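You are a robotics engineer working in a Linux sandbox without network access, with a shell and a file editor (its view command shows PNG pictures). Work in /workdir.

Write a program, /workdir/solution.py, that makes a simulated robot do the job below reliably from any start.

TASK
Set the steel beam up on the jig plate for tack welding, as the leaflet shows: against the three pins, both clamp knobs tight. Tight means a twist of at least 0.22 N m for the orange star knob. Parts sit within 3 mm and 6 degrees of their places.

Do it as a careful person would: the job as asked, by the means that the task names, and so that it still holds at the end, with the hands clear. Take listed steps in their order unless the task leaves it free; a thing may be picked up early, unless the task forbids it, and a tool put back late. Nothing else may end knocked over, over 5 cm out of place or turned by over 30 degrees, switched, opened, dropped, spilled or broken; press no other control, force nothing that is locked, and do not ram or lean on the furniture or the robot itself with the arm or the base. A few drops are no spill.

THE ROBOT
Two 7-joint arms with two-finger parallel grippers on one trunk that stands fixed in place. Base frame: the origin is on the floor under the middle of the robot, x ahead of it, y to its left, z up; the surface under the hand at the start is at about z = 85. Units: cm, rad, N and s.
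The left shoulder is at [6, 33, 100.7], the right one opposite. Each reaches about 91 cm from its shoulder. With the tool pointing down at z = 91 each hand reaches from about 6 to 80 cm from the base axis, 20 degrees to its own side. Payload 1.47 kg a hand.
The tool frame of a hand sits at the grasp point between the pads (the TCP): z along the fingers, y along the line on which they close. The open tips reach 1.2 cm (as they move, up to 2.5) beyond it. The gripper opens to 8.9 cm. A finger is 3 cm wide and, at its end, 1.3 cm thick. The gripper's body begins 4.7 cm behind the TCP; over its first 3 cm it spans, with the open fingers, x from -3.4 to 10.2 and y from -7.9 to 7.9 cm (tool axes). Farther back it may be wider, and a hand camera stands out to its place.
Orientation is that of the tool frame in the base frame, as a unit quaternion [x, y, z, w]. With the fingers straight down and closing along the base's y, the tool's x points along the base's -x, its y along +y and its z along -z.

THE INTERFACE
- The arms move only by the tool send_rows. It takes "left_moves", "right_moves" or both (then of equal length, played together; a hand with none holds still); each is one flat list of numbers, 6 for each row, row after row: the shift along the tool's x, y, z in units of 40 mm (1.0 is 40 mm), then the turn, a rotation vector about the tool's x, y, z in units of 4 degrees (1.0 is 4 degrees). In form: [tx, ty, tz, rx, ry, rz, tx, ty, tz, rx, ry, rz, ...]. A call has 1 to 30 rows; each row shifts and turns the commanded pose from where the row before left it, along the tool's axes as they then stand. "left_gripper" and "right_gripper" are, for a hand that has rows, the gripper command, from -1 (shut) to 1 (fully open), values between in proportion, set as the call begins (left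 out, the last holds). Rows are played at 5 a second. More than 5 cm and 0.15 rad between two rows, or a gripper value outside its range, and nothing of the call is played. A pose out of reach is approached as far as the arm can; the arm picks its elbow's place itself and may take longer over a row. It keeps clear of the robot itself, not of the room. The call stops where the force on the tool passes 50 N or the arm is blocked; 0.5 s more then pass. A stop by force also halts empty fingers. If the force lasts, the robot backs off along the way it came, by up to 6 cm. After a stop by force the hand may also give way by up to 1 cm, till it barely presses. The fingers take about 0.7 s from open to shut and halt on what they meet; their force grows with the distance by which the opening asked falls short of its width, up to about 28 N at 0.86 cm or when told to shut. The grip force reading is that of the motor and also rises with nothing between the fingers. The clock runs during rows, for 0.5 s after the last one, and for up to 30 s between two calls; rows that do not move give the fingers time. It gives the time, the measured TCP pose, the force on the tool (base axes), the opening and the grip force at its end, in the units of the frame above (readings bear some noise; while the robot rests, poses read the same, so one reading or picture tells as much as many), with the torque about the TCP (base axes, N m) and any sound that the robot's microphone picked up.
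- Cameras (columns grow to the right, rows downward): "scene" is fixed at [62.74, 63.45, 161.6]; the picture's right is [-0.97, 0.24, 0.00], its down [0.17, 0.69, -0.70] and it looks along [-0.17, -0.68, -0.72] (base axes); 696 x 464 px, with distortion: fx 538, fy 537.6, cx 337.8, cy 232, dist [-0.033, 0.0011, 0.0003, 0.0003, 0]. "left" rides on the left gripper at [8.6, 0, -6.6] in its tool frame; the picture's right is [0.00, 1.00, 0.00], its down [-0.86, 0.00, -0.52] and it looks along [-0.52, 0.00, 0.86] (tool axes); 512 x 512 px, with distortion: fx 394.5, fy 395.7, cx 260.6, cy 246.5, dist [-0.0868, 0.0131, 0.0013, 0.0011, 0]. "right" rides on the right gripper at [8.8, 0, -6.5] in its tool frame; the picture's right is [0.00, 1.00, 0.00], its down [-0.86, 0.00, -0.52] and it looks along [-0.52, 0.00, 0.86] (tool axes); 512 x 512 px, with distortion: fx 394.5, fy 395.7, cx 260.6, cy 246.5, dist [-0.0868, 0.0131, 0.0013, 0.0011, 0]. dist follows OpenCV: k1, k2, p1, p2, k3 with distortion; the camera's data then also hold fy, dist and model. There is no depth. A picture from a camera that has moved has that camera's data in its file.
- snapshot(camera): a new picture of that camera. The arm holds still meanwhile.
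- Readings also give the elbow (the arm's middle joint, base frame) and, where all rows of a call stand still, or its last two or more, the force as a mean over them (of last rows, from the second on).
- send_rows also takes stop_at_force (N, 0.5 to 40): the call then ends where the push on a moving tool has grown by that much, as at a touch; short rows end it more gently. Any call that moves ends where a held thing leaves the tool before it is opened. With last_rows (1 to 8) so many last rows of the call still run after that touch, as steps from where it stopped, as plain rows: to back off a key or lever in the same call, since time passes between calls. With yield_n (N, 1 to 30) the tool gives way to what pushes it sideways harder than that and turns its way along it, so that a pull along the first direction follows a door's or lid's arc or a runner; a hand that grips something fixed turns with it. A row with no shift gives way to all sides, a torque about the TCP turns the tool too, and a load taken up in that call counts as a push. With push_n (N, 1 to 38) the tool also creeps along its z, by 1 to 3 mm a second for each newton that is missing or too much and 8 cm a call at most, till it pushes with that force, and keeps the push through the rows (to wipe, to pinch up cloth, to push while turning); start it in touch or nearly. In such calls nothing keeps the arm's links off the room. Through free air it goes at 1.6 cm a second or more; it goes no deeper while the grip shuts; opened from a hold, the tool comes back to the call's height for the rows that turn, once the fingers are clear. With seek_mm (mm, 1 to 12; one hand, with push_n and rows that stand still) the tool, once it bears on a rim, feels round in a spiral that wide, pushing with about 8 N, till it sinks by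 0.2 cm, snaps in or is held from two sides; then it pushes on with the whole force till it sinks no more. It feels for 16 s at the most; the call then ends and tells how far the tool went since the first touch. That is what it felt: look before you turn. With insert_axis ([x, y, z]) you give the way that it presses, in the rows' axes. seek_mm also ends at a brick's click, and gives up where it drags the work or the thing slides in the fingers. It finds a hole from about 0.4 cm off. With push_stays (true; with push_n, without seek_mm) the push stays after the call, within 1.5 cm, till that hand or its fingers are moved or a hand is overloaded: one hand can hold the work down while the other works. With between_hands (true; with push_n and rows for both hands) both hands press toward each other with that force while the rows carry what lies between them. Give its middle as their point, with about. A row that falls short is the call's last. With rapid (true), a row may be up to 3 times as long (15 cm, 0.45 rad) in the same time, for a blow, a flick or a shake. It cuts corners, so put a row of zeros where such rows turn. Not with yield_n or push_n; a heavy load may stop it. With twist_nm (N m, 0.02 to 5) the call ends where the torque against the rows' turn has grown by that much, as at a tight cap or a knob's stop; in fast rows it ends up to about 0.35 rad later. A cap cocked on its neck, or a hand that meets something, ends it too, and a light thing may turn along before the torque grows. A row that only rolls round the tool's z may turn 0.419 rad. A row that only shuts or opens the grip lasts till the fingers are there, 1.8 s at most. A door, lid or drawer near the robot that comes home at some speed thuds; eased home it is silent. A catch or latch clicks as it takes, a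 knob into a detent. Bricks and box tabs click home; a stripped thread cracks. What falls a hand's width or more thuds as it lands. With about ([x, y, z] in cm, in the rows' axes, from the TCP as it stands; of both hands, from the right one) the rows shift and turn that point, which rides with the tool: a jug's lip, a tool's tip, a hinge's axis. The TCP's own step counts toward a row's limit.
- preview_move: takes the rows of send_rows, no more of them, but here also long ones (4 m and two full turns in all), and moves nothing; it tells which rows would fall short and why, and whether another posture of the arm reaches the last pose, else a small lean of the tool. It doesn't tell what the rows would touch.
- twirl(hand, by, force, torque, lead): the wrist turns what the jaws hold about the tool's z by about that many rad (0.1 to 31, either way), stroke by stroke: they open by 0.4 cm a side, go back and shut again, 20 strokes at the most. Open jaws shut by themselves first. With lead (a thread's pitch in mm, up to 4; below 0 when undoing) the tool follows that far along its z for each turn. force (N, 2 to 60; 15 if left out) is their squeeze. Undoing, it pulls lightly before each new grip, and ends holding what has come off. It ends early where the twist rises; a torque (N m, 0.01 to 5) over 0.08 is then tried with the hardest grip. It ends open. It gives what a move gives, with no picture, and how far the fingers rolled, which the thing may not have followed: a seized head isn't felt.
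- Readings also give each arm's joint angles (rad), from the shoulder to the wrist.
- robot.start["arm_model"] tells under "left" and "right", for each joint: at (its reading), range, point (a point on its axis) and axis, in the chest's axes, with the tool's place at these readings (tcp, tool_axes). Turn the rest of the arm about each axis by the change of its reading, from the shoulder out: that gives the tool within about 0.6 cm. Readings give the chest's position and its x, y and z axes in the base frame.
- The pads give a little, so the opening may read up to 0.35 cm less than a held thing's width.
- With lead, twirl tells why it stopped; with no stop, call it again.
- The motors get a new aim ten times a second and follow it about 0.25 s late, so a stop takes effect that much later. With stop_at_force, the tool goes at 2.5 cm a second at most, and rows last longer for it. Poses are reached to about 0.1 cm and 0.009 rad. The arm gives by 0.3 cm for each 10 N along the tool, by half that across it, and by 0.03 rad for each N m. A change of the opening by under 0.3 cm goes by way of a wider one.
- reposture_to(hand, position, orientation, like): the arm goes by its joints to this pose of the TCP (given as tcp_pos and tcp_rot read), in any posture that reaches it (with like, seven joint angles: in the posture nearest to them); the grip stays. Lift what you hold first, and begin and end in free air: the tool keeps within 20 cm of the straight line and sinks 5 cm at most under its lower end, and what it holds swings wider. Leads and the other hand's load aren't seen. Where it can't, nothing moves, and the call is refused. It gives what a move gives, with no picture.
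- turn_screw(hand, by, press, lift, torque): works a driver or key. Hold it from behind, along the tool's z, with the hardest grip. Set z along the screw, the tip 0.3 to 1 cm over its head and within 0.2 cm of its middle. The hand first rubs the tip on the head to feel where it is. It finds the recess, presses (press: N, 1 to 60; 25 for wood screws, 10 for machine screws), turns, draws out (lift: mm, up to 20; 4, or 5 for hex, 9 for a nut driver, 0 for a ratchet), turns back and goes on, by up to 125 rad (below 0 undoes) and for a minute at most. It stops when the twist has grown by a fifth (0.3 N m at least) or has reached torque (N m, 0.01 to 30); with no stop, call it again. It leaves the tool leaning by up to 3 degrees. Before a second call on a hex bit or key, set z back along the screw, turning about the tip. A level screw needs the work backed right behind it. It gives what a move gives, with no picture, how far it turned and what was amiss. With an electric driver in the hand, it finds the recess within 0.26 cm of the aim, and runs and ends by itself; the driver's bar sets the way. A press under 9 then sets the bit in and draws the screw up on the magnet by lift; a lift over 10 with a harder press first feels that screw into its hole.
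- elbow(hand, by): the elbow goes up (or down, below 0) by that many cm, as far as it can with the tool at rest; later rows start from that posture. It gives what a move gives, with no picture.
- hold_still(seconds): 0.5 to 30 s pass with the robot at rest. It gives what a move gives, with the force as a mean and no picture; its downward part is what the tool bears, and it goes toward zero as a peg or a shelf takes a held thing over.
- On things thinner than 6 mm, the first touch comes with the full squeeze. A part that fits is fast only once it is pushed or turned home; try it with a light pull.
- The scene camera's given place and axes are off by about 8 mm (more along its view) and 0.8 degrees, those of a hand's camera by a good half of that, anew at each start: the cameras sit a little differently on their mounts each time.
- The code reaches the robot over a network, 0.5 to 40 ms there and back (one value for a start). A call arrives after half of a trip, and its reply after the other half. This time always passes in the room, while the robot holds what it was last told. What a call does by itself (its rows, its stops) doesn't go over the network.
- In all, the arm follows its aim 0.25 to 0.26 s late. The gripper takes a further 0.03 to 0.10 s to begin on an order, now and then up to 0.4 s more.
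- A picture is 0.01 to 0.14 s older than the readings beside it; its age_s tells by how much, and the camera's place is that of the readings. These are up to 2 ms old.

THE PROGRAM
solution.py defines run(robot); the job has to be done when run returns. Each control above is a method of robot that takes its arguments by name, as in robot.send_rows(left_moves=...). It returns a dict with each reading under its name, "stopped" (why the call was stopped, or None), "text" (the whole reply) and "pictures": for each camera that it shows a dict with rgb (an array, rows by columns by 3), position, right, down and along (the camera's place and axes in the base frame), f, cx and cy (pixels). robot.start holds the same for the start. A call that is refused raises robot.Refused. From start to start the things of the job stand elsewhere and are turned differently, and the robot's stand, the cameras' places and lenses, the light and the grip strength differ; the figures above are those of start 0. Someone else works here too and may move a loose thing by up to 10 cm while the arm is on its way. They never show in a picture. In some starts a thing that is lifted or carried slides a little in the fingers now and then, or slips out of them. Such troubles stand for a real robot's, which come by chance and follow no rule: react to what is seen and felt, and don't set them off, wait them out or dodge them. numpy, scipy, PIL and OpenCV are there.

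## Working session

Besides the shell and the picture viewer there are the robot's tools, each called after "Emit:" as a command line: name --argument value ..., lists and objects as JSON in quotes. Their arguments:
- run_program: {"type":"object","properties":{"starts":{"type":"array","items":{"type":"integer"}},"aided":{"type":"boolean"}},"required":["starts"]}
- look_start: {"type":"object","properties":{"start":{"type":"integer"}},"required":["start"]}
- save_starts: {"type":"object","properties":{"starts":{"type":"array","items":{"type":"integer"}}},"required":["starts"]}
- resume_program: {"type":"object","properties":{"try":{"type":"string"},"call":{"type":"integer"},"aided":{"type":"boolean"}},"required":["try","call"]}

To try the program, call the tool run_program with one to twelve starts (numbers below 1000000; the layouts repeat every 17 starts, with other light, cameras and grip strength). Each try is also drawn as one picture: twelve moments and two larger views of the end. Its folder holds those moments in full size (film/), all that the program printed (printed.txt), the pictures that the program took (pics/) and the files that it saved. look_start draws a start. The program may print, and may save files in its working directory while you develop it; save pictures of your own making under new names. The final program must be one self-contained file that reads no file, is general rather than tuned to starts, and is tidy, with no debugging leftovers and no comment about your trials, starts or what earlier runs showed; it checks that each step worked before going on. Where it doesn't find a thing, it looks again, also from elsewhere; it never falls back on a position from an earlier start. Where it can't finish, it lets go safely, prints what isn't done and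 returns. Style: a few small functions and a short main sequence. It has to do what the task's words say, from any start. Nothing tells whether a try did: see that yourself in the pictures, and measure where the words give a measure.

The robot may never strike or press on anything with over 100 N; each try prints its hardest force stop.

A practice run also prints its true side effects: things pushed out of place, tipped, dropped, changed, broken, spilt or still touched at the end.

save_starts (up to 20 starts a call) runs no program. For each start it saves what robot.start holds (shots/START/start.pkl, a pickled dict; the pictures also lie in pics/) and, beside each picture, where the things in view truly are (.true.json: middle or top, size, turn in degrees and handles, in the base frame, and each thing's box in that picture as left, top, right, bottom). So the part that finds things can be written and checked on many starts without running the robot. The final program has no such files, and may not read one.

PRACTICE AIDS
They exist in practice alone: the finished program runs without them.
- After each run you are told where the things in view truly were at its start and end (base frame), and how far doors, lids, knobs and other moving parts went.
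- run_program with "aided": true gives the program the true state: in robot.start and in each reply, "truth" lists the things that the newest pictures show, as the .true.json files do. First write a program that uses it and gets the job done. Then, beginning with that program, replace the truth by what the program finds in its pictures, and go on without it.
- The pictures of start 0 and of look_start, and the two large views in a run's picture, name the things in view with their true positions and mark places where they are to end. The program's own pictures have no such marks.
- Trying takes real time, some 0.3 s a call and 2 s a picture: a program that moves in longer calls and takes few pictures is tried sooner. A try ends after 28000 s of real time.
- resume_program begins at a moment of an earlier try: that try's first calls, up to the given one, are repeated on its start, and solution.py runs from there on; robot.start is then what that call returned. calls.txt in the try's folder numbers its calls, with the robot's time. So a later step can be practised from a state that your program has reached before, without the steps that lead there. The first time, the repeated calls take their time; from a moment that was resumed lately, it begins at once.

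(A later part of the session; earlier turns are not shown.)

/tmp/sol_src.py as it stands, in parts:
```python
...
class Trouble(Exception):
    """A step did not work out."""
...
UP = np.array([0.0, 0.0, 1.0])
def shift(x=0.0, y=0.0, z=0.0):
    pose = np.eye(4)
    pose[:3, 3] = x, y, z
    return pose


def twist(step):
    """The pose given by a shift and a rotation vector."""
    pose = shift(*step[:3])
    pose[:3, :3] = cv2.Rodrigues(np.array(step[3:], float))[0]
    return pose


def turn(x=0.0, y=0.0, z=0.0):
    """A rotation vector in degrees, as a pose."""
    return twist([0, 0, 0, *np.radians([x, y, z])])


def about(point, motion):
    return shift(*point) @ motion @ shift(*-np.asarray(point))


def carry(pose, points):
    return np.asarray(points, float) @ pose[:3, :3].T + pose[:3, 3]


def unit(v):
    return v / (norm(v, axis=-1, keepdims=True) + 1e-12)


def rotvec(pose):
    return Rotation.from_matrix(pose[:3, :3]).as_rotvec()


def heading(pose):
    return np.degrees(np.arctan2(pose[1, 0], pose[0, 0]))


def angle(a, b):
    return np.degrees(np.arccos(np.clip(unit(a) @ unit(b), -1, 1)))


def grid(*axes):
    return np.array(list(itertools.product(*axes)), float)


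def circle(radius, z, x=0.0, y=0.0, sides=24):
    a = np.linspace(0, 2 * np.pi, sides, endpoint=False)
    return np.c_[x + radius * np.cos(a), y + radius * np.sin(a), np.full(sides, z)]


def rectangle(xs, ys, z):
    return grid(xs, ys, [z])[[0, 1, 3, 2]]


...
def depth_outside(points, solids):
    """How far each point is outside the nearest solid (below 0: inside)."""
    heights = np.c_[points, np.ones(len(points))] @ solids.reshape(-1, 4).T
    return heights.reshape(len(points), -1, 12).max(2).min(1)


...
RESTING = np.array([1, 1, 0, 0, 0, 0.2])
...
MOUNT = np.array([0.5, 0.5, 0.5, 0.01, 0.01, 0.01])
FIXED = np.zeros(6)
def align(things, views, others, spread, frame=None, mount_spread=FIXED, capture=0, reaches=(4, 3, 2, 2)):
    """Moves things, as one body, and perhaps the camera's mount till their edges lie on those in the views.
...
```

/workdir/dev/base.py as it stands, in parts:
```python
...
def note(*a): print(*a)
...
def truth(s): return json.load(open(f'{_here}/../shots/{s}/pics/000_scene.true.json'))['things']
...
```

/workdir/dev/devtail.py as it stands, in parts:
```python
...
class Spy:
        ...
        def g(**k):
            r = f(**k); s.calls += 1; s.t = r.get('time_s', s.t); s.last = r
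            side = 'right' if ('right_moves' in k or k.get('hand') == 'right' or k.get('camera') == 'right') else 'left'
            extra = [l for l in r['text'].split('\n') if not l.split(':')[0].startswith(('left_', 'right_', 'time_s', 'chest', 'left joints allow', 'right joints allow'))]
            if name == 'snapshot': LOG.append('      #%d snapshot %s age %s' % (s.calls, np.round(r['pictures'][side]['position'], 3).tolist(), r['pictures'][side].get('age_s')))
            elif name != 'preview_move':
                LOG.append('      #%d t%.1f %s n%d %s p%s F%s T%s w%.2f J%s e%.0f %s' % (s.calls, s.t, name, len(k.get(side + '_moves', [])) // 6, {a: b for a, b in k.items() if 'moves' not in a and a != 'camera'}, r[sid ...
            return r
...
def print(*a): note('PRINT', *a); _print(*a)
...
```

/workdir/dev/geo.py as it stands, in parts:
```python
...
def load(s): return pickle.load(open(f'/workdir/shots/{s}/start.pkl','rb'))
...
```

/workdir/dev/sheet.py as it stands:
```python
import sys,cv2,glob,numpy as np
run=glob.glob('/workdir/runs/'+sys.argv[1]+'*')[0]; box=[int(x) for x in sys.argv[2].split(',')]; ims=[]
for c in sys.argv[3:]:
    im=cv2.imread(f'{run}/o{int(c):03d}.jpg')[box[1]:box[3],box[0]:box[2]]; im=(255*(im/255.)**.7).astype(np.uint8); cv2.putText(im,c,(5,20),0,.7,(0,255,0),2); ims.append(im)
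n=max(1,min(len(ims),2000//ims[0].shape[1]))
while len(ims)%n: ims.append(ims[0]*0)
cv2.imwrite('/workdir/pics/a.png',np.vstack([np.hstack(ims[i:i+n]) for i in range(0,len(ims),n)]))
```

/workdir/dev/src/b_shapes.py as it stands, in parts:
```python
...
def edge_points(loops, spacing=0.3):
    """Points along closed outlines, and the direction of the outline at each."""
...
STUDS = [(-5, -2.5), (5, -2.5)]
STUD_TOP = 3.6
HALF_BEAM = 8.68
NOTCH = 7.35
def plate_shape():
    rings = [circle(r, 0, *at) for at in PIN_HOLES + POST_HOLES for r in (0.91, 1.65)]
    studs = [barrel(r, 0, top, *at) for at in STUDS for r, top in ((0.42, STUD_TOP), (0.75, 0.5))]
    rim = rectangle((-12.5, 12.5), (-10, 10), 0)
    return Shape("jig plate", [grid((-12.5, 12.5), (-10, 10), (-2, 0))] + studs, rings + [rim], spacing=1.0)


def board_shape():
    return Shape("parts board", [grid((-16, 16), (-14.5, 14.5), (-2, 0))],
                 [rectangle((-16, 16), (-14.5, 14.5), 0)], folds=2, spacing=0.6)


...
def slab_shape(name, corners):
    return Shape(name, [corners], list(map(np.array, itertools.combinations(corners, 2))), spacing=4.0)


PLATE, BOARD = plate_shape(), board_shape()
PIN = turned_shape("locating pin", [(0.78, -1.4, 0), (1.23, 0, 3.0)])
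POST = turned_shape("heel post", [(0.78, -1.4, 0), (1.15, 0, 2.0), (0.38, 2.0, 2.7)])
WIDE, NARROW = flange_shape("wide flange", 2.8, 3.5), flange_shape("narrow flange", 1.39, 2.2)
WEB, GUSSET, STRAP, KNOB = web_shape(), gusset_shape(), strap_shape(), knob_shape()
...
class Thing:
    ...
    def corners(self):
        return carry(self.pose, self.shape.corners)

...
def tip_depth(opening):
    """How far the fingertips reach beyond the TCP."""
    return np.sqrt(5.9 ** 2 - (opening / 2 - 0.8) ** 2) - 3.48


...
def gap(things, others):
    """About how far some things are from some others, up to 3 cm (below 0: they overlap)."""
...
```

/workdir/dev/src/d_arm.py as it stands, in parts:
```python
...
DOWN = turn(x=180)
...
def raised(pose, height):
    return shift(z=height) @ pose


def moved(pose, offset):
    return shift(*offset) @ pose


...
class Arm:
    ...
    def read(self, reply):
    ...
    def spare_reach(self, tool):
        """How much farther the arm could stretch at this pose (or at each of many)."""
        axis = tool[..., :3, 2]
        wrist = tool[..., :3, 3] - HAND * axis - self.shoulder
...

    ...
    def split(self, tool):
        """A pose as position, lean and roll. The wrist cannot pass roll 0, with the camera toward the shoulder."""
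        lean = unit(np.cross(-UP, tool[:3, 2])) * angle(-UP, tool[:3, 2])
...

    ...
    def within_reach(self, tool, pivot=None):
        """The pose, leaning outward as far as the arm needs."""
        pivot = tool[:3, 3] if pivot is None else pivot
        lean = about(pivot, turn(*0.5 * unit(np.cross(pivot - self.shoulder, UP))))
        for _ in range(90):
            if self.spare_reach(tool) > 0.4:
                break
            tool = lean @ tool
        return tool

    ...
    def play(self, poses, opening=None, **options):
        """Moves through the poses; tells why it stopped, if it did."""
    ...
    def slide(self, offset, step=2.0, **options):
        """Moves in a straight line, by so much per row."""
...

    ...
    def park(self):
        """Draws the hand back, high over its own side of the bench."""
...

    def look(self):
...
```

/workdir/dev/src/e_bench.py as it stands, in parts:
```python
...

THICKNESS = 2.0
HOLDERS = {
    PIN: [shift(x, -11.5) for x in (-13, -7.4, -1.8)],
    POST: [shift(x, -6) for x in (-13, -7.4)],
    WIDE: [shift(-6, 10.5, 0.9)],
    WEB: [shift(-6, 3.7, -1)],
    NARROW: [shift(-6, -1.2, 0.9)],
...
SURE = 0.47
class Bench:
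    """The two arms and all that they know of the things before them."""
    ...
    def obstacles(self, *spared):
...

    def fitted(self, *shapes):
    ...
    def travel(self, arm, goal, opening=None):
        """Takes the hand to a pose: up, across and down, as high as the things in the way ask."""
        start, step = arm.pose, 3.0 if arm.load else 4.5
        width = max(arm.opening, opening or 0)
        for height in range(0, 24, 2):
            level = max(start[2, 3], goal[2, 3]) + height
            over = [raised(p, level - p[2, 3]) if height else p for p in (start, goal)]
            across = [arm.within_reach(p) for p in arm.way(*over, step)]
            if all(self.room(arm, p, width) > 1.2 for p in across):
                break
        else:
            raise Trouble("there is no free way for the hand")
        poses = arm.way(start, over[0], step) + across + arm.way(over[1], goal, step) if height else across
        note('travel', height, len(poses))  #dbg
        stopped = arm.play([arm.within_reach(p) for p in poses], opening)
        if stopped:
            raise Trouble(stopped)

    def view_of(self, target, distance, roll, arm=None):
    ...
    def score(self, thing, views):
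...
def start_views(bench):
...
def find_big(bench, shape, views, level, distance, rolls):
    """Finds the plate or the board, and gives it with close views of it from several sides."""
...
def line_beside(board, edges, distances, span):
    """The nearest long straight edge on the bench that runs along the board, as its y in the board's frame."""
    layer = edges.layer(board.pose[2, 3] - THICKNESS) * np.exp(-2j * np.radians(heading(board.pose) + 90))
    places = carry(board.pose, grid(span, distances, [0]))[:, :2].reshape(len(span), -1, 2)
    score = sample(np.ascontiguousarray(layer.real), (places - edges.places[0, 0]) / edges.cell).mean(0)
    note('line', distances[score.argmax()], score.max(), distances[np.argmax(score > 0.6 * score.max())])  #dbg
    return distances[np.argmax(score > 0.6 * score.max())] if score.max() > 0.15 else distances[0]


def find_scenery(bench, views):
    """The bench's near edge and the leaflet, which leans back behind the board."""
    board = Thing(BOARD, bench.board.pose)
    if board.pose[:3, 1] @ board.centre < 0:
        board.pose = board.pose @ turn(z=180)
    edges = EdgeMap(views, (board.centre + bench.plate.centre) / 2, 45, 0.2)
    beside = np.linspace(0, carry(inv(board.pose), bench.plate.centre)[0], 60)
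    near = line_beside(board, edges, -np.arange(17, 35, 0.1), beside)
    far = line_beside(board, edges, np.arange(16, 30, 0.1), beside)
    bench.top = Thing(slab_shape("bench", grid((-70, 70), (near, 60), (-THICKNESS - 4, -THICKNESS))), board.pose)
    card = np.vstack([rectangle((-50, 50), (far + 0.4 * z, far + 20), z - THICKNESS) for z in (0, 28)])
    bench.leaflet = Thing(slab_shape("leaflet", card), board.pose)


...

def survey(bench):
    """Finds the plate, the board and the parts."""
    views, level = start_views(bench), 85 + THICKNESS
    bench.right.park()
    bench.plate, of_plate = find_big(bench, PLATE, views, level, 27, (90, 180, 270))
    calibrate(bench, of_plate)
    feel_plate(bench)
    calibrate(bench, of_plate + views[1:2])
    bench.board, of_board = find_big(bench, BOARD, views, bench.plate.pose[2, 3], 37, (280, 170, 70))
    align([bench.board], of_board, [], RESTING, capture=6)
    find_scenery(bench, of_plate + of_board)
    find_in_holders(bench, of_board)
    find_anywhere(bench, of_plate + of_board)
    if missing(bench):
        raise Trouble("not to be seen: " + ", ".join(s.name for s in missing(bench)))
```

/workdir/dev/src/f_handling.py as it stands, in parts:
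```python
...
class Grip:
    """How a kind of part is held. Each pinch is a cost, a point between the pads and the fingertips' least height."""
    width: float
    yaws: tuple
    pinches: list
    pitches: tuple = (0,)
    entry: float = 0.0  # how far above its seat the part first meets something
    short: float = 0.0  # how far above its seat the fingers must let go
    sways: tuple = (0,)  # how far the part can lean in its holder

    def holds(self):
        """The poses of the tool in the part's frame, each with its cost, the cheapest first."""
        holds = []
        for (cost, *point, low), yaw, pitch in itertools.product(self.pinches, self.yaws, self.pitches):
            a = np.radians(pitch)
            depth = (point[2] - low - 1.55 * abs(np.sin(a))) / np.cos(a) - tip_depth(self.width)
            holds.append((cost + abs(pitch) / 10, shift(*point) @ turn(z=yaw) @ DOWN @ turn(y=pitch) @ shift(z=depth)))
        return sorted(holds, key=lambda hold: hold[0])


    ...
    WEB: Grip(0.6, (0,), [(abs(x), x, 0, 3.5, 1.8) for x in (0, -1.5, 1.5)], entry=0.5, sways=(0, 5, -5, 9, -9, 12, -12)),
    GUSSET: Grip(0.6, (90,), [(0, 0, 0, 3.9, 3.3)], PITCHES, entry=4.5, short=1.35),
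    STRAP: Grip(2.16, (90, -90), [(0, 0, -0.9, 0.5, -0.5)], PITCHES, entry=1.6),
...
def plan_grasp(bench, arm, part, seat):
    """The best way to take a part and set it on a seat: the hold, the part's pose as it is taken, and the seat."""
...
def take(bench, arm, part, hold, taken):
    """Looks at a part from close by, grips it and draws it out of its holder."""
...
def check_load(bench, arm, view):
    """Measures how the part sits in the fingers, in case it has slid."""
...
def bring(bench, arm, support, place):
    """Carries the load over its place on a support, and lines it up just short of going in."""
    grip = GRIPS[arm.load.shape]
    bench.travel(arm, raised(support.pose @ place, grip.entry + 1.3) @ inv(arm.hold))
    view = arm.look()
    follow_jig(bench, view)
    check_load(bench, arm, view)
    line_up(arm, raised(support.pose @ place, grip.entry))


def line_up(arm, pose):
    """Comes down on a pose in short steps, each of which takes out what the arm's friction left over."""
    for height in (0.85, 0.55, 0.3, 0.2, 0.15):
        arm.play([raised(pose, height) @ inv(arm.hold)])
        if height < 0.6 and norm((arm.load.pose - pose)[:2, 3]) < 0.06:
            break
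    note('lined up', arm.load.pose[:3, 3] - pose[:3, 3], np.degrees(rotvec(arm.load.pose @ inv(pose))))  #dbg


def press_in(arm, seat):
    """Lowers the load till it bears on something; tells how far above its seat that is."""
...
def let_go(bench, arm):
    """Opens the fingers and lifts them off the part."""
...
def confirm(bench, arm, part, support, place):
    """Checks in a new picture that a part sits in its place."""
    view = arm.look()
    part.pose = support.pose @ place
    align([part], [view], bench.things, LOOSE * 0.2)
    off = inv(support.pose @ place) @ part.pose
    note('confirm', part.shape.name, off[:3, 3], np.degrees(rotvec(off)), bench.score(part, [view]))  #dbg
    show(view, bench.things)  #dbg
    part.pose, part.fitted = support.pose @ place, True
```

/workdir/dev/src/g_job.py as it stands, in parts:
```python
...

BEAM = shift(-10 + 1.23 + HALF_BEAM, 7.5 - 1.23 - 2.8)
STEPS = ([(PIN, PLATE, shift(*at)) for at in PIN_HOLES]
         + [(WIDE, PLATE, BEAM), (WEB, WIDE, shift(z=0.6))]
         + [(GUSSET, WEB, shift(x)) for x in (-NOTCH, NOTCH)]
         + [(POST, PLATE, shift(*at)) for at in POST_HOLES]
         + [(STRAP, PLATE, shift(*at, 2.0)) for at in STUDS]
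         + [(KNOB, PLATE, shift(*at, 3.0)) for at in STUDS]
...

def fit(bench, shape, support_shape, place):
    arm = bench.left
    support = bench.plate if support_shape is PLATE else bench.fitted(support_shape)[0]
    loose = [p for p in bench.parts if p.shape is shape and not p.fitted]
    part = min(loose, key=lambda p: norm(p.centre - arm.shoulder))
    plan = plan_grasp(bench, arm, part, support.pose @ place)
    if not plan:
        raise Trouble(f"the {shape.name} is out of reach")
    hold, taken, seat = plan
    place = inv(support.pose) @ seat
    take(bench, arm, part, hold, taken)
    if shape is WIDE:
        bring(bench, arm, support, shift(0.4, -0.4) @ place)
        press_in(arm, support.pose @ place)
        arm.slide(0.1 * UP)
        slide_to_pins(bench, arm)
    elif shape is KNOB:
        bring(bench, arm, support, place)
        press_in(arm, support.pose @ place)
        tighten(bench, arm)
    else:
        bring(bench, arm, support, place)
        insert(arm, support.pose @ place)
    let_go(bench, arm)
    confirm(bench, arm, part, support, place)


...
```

View /workdir/runs/010_start13/film.png

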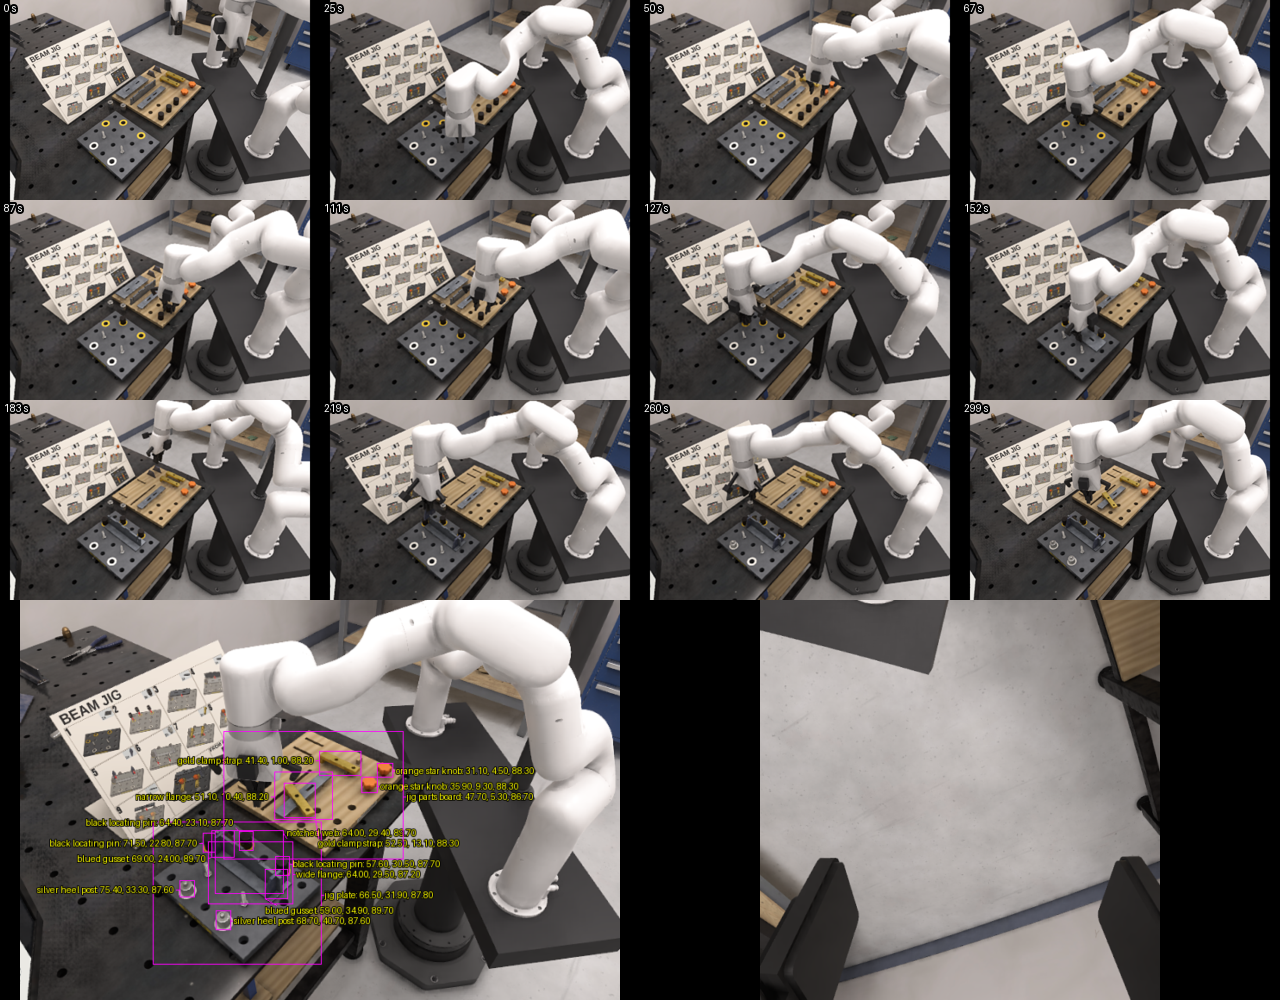

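```bash
cd /workdir/dev
python - <<'E'
p='src/b_shapes.py'; s=open(p).read()
s=s.replace("- 3.48","- 3.41").replace("STUD_TOP = 3.6","STUD_TOP = 3.7\nPLATE_THICKNESS, BOARD_THICKNESS = 1.9, 2.0")
s=s.replace('[grid((-12.5, 12.5), (-10, 10), (-2, 0))]','[grid((-12.5, 12.5), (-10, 10), (-PLATE_THICKNESS, 0))]').replace("(-14.5, 14.5), (-2, 0))]","(-14.5, 14.5), (-BOARD_THICKNESS, 0))]")
s=s.replace("(0.38, 2.0, 2.7)","(0.38, 2.0, 2.75)")
open(p,'w').write(s)
p='src/e_bench.py'; s=open(p).read()
s=s.replace("THICKNESS = 2.0\n","").replace("- THICKNESS","- BOARD_THICKNESS").replace("(-THICKNESS - 4, -THICKNESS)","(-BOARD_THICKNESS - 4, -BOARD_THICKNESS)")
s=s.replace("start_views(bench), 85 + THICKNESS","start_views(bench), 85 + PLATE_THICKNESS")
s=s.replace("""    bench.board, of_board = find_big(bench, BOARD, views, bench.plate.pose[2, 3], 37, (280, 170, 70))
""","""    level = bench.plate.pose[2, 3] - PLATE_THICKNESS + BOARD_THICKNESS
    bench.board, of_board = find_big(bench, BOARD, views, level, 37, (280, 170, 70))
""")
s=s.replace("across = [arm.within_reach(p) for p in arm.way(*over, step)]","across = [arm.within_reach(p) for p in arm.way(*over, step)]")
open(p,'w').write(s)
p='src/d_arm.py'; s=open(p).read()
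s=s.replace("""        pivot = tool[:3, 3] if pivot is None else pivot
""","""        if pivot is None:
            pivot = (tool @ self.hold)[:3, 3] if self.load else carry(tool, 2 * UP)
""")
open(p,'w').write(s)
p='src/f_handling.py'; s=open(p).read()
s=s.replace("entry=4.5, short=1.35","entry=2.3, over=5.8, short=1.35")
s=s.replace("""    short: float""","""    over: float = 0.0  # from how far above its seat it must come straight down
    short: float""")
s=s.replace("""    bench.travel(arm, raised(support.pose @ place, grip.entry + 1.3) @ inv(arm.hold))
""","""    bench.travel(arm, raised(support.pose @ place, max(grip.entry + 1.3, grip.over)) @ inv(arm.hold))
""")
s=s.replace("""    for height in (0.85, 0.55, 0.3, 0.2, 0.15):
        arm.play([raised(pose, height) @ inv(arm.hold)])
""","""    for height in (0.85, 0.55, 0.3, 0.2, 0.15):
        tool = arm.within_reach(raised(pose, height) @ inv(arm.hold))
        arm.play(arm.way(arm.pose, tool, 1.0) if arm.pose[2, 3] - tool[2, 3] > 1 else [tool])
""")
s=s.replace("""    part.pose, part.fitted = support.pose @ place, True
""","""    if norm(off[:3, 3]) > 0.45 or bench.score(part, [view]) < 0.4:
        raise Trouble(f"the {part.shape.name} does not sit in its place")
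    part.pose, part.fitted = support.pose @ place, True
""")
open(p,'w').write(s)
E
cat > src/f_plate.py <<'E'
# ---------------------------------------------------------------- drawing the plate within reach

BEAM = shift(-10 + 1.23 + HALF_BEAM, 7.5 - 1.23 - 2.8)
NEEDED = ([[shift(*at, 7.1) @ DOWN] for at in STUDS] + [[BEAM @ shift(z=7.9) @ DOWN]]
          + [[BEAM @ shift(x, 0, 6.5) @ turn(x=a) @ shift(z=2.5) @ DOWN for a in (-26, 0, 26)] for x in (-NOTCH, NOTCH)])
HOOK = 2.4


def least_spare_reach(arm, plates):
    """For poses of the plate, the spare reach at the hardest of the tool poses that the job needs."""
    return np.min([np.max([arm.spare_reach(plates @ tool) for tool in tools], 0) for tools in NEEDED], 0)


def pulled(plate, stud, pull):
    """Where the plate gets to when a stud is pulled along; friction spread over its face resists its turning."""
    for _ in range(3):
        at = carry(plate, (*stud, 0))
        lever = at - plate[:3, 3]
        spin = np.cross(lever, pull / 3)[2] / (10 ** 2 + lever @ lever)
        plate = moved(about(at, twist([0, 0, 0, 0, 0, spin])) @ plate, pull / 3)
    return plate


def plate_margins(bench, plates):
    """How much room the plate has beyond the needed toward each thing near it, and toward the bench's edge."""
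    rim = carry(shift(z=-0.5), edge_points([rectangle((-12.5, 12.5), (-10, 10), 0)], 1.5)[0])
    points = np.concatenate([carry(plate, rim) for plate in plates])
    near = [t for t in bench.obstacles(bench.plate, bench.top) if t.corners[:, 2].min() < plates[0, 2, 3] - 1.6]
    margins = [depth_outside(points, t.solids).reshape(len(plates), -1).min(1) - 1.2 for t in near]
    inside = carry(inv(bench.top.pose), plates[:, :3, 3])[:, 1] - bench.top.shape.corners[:, 1].min()
    return np.array(margins + [inside - 4.6])


def plan_pull(bench):
    """The first of the few pulls on the studs that best bring the work within the left arm's reach."""
    arm = bench.left
    allowed = plate_margins(bench, bench.plate.pose[None]).clip(max=0)
    pulls = [(stud, length * way) for stud in STUDS for length in (1.5, 3, 5) for way in circle(1, 0, sides=18)]
    front, best = [(0.0, bench.plate.pose, None)], (np.inf, None)
    for _ in range(5):
        tries = [(cost + 0.5 + 0.1 * norm(pull), pulled(plate, stud, pull), first or (stud, pull))
                 for cost, plate, first in front for stud, pull in pulls
                 if max(norm((carry(plate, (*stud, 0)) + s * pull - arm.shoulder)[:2]) for s in (0, 1)) < 80]
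        plates = np.array([t[1] for t in tries])
        short = (1.2 - least_spare_reach(arm, plates)).clip(0)
        costs = np.array([t[0] for t in tries]) + 4 * short + 100 * (plate_margins(bench, plates) < allowed).any(0)
        order = np.argsort(costs)
        _, distinct = np.unique(plates[order][:, :2, [0, 3]].dot(np.diag([12, 1])).round(), axis=0, return_index=True)
        front = [tries[i] for i in order[np.sort(distinct)[:14]] if costs[i] < 100]
        if front and costs[order[0]] < best[0]:
            best = (costs[order[0]], front[0][2])
            note('pull plan', _, costs[order[0]], short[order[0]], front[0][2], carry(inv(bench.board.pose), plates[order[0]][:3, 3]), heading(plates[order[0]])) if 0 else None  #dbg
        if not front or not short[order[0]]:
            break
    return best[1]


def pull_stud(bench, stud, pull):
    """Puts the fingers over a stud and draws it along with one pad."""
    arm, way = bench.left, unit(pull)
    at = carry(bench.plate.pose, (*stud, STUD_TOP - 1))
    tools = [shift(*at) @ turn(z=np.degrees(np.arctan2(way[1], way[0])) + side) @ DOWN @ shift(z=1 - tip_depth(HOOK))
             for side in (90, -90)]
    tool = min(tools, key=lambda t: abs(arm.split(t)[5] - 180) + 0.2 * abs(arm.split(t)[5] - arm.split(arm.pose)[5]))
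    for offset in (3 * UP, pull + 1.1 * way):
        tool = moved(arm.within_reach(moved(tool, offset), at + offset), -offset)
    bench.travel(arm, raised(tool, 4), HOOK)
    if arm.play(arm.way(arm.pose, tool, 0.6), stop_at_force=8):
        note('missed stud')  #dbg
    else:
        arm.slide(pull + 1.1 * way, 0.5)
        arm.slide(-1.2 * way, 0.6)
    arm.play([arm.within_reach(p) for p in arm.way(arm.pose, raised(arm.pose, 5), 2)])


def relocate_plate(bench):
    arm = bench.left
    view = bench.view_of(bench.plate.pose[:3, 3], 27, np.clip(arm.split(arm.pose)[5], 70, 290))
    bench.plate.pose = spot(bench, PLATE, view, bench.plate.pose[:3, 3], 30)[1]
    align([bench.plate], [view], bench.things, RESTING, reaches=(6, 4, 3, 2, 2))
    note('plate', bench.plate.pose[:3, 3], heading(bench.plate.pose), bench.score(bench.plate, [view]), least_spare_reach(arm, bench.plate.pose))  #dbg
    if bench.score(bench.plate, [view]) < SURE:
        raise Trouble("the jig plate is not to be seen")


def draw_plate_near(bench):
    """Draws the empty plate toward the left arm till the arm can work on it with the tool upright."""
    for _ in range(10):
        if least_spare_reach(bench.left, bench.plate.pose) > 0.75:
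            return
        pull = plan_pull(bench)
        if pull is None:
            return
        expected = pulled(bench.plate.pose, *pull)
        note('pull', pull, 'expect', expected[:3, 3], heading(expected))  #dbg
        pull_stud(bench, *pull)
        bench.plate.pose = expected
        relocate_plate(bench)
E
sed -i "/note('pull plan'/d" src/f_plate.py
python - <<'E'
p='/workdir/dev/src/g_job.py'; s=open(p).read()
s=s.replace("BEAM = shift(-10 + 1.23 + HALF_BEAM, 7.5 - 1.23 - 2.8)\n","")
s=s.replace('''def fit(bench''','''def free_spots(bench, part):
    """Poses in which a part could rest on the board with room round it, the roomiest first."""
    others = bench.obstacles(part, bench.board, bench.top)
    spots = [bench.board.pose @ shift(x, y, -part.shape.foot) @ turn(z=yaw)
             for x, y, yaw in grid(range(-10, 11, 2), np.linspace(-12, 12, 17), (0, 45, 90, 135))]
    spots = [s for s in spots if min(a.spare_reach(raised(s @ DOWN, 5)) for a in (bench.left, bench.right)) > 0]
    room = [gap([Thing(part.shape, s)], others) for s in spots]
    return [spots[i] for i in np.argsort(room)[::-1] if room[i] > 0.8]


def calibrate_right(bench):
    view = bench.view_of(bench.board.centre, 37, 290, bench.right)
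    for capture in (24, 6):
        align(bench.things, [view], bench.things, FIXED, mount_spread=MOUNT, capture=capture)
    note('right mount', view.mount[:3, 3], 100 * rotvec(view.mount), bench.score(bench.board, [view]))  #dbg


def relay(bench, part, seat):
    """The right hand moves a part to a spot on the board that the left can reach."""
    arm, lying = bench.right, part.pose
    for spot in free_spots(bench, part)[:30]:
        plan = plan_grasp(bench, arm, part, spot)
        part.pose = spot
        onward = plan and plan_grasp(bench, bench.left, part, seat)
        part.pose = lying
        if onward:
            break
    else:
        raise Trouble(f"the {part.shape.name} is out of reach")
    hold, taken, spot = plan
    note('relay to', carry(inv(bench.board.pose), spot[:3, 3]), heading(inv(bench.board.pose) @ spot))  #dbg
    bench.travel(bench.left, raised(bench.left.pose, 8))
    bench.left.park()
    calibrate_right(bench)
    take(bench, arm, part, hold, taken)
    bench.travel(arm, raised(spot, 2) @ inv(arm.hold))
    check_load(bench, arm, arm.look())
    arm.play(arm.way(arm.pose, raised(spot, 0.6) @ inv(arm.hold), 1))
    press_in(arm, spot)
    let_go(bench, arm)
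    bench.travel(arm, raised(arm.pose, 10))
    arm.park()


def fit(bench''')
s=s.replace('''    if not plan:
        raise Trouble(f"the {shape.name} is out of reach")
''','''    if not plan:
        relay(bench, part, support.pose @ place)
        plan = plan_grasp(bench, arm, part, support.pose @ place)
''').replace("    survey(bench)\n","    survey(bench)\n    draw_plate_near(bench)\n")
open(p,'w').write(s)
E
cat >> base.py <<'E'
def ideal(s):
    d=pickle.load(open(f'{_here}/../shots/{s}/start.pkl','rb'))
    class R: start=d
    b=Bench(R); t=truth(s); g=lambda n:[x for x in t if n in x['name']]
    b.plate=Thing(PLATE,shift(*g('jig plate')[0]['centre'][:2],86.9)@turn(z=g('jig plate')[0]['yaw']))
    B=shift(*g('board')[0]['centre'][:2],87)@turn(z=-135); b.board=Thing(BOARD,B)
    b.top = Thing(slab_shape("bench", grid((-70, 70), (-20, 60), (-6, -2))), B)
    b.leaflet = Thing(slab_shape("leaflet", np.vstack([rectangle((-50, 50), (17.4 + 0.4 * z, 37), z - 2) for z in (0, 28)])), B)
    b.parts=[Thing(sh,B@h) for sh,hs in HOLDERS.items() for h in hs if sh not in (POST,KNOB)]
    b.parts+=[Thing(POST,shift(*x['centre'][:2],x['foot_top_z'][0]+1.4)) for x in g('post')]+[Thing(KNOB,shift(*x['centre'][:2],87)@turn(z=x['yaw'])) for x in g('knob')]
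    return b
E
cat > t10.py <<'E'
from base import *
import base; base.note=lambda *a:0
for s in map(int,sys.argv[1:]):
    b=ideal(s); t0=time.time(); out=[]
    for k in range(10):
        sp=least_spare_reach(b.left,b.plate.pose)
        if sp>.75: break
        p=plan_pull(b)
        if p is None: break
        b.plate.pose=pulled(b.plate.pose,*p); out.append('%d:%.1f'%(p[0][0],norm(p[1])))
    L=inv(b.board.pose)@b.plate.pose
    print(s,out,'spare %.1f'%sp,L[:2,3],'%.0f'%heading(L),'%.0fs'%(time.time()-t0),end=' | '); t0=time.time()
    for shape,sup,place in STEPS:
        arm=b.left; support=b.plate if sup is PLATE else b.fitted(sup)[0]; seat=support.pose@place
        part=min([p for p in b.parts if p.shape is shape and not p.fitted],key=lambda p:norm(p.centre-arm.shoulder))
        plan=plan_grasp(b,arm,part,seat)
        if not plan:
            lying=part.pose;ok=None
            for n,spot in enumerate(free_spots(b,part)[:30]):
                pl=plan_grasp(b,b.right,part,spot); part.pose=spot; ok=pl and plan_grasp(b,arm,part,seat); part.pose=lying
                if ok: break
            print(shape.name,'relay' if ok else 'FAIL',n,(inv(b.board.pose)@spot)[:2,3],end=' ')
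        else: print('%.0f'%angle(-UP,(plan[1]@plan[0])[:3,2]),end=' ')
        part.pose,part.fitted=seat,True
    print('%.0fs'%(time.time()-t0))
E
(python t10.py 0 1 2 3 4 5 6 7 > /tmp/a.txt 2>&1 &  python t10.py 8 9 10 11 12 13 14 15 > /tmp/b.txt 2>&1; wait; cat /tmp/a.txt /tmp/b.txt)
```

```text
0 [] spare 1.3 [-32.53   0.  ] -0 0s | 14 7 7 0 0 14 7 0 20 0 0 0 0 0 7s
1 [] spare 1.8 [-33.87  -3.61] -119 0s | 0 0 0 0 0 0 0 7 0 0 clamp strap relay 0 [10.  6.] 0 0 0 6s
2 ['-5:5.0', '5:5.0'] spare 1.6 [-30.25  -7.79] 2 1s | 14 0 14 wide flange relay 3 [ -6. -12.] 0 14 7 0 0 0 0 0 0 0 8s
3 ['-5:5.0'] spare 1.4 [-33.46  -1.86] 33 0s | 7 7 0 0 0 7 7 0 0 0 0 0 0 0 7s
4 ['-5:5.0', '5:5.0', '5:1.5'] spare 1.2 [-30.96  -9.21] -2 3s | 14 7 7 wide flange relay 0 [ -8. -12.] 5 26 26 0 0 0 7 0 0 0 9s
5 ['5:3.0', '-5:5.0', '-5:1.5', '5:1.5', '5:1.5', '5:1.5', '5:1.5', '5:1.5', '5:1.5', '5:1.5'] spare -1.0 [-28.57 -14.93] -95 30s | 0 0 7 wide flange relay 0 [ -8. -12.] 9 26 26 14 0 clamp strap relay 0 [-10. -12.] 0 star knob FAIL 29 [ -8.  -10.5] 0 0 12s
6 ['5:5.0', '-5:1.5'] spare 1.2 [-32.98  -7.67] -157 1s | 0 0 0 wide flange relay 0 [ -6. -12.] 0 14 14 7 14 clamp strap relay 0 [-10.  -9.] clamp strap relay 0 [10. -3.] 0 0 0 9s
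7 ['5:5.0'] spare 1.7 [-31.71  -7.01] -176 0s | 0 0 0 0 0 0 0 0 7 0 0 0 0 0 6s
8 ['5:5.0', '-5:3.0', '5:3.0'] spare 1.2 [-30.99  -8.99] -9 5s | 14 0 14 wide flange relay 0 [ -8. -12.] 0 14 14 0 0 0 0 0 0 0 8s
9 ['5:3.0', '-5:3.0'] spare 1.4 [-32.97  -5.69] -148 1s | 0 0 0 wide flange relay 0 [-6.  10.5] 0 7 7 7 14 clamp strap relay 0 [-4.   4.5] clamp strap relay 2 [10.  3.] 0 0 0 11s
10 ['5:5.0'] spare 1.1 [-31.51  -4.22] -10 1s | 14 0 14 wide flange relay 0 [-6.  10.5] 0 20 7 0 0 0 0 0 0 0 9s
11 [] spare 5.7 [-32.53  -5.09] 89 0s | 0 0 0 0 0 7 7 0 14 0 0 0 0 0 5s
12 [] spare 5.6 [-33.38  -6.51] -2 0s | 7 0 0 0 0 7 0 0 14 0 0 0 0 0 6s
13 [] spare 4.0 [-32.1   -5.52] -93 0s | 0 0 0 0 0 0 0 0 0 0 0 0 0 0 5s
14 ['5:5.0'] spare 2.3 [-31.44  -4.15] -10 0s | 14 0 14 0 0 20 0 0 14 0 0 0 0 0 8s
15 [] spare 1.0 [-32.53   0.  ] -0 0s | 14 0 14 0 0 14 0 0 0 0 0 0 0 0 7s
```

```bash
cd /workdir/dev; ls; wc -l src/*.py
```

```text
base.py
build.py
cal0.py
cal15.npy
cal15b.npy
devtail.py
geo.py
lg
m1.py
m2.py
m3.py
sheet.py
src
t1.py
t10.py
t2.py
t3.py
t4.py
t5.py
t6.py
t7.py
t8.py
t9.py
w15.pkl
x1.py
x2.py
x3.py
x4.py
xlib.py
  109 src/a_geometry.py
  185 src/b_shapes.py
  222 src/c_vision.py
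  130 src/d_arm.py
  216 src/e_bench.py
  179 src/f_handling.py
   97 src/f_plate.py
  105 src/g_job.py
 1243 total
```

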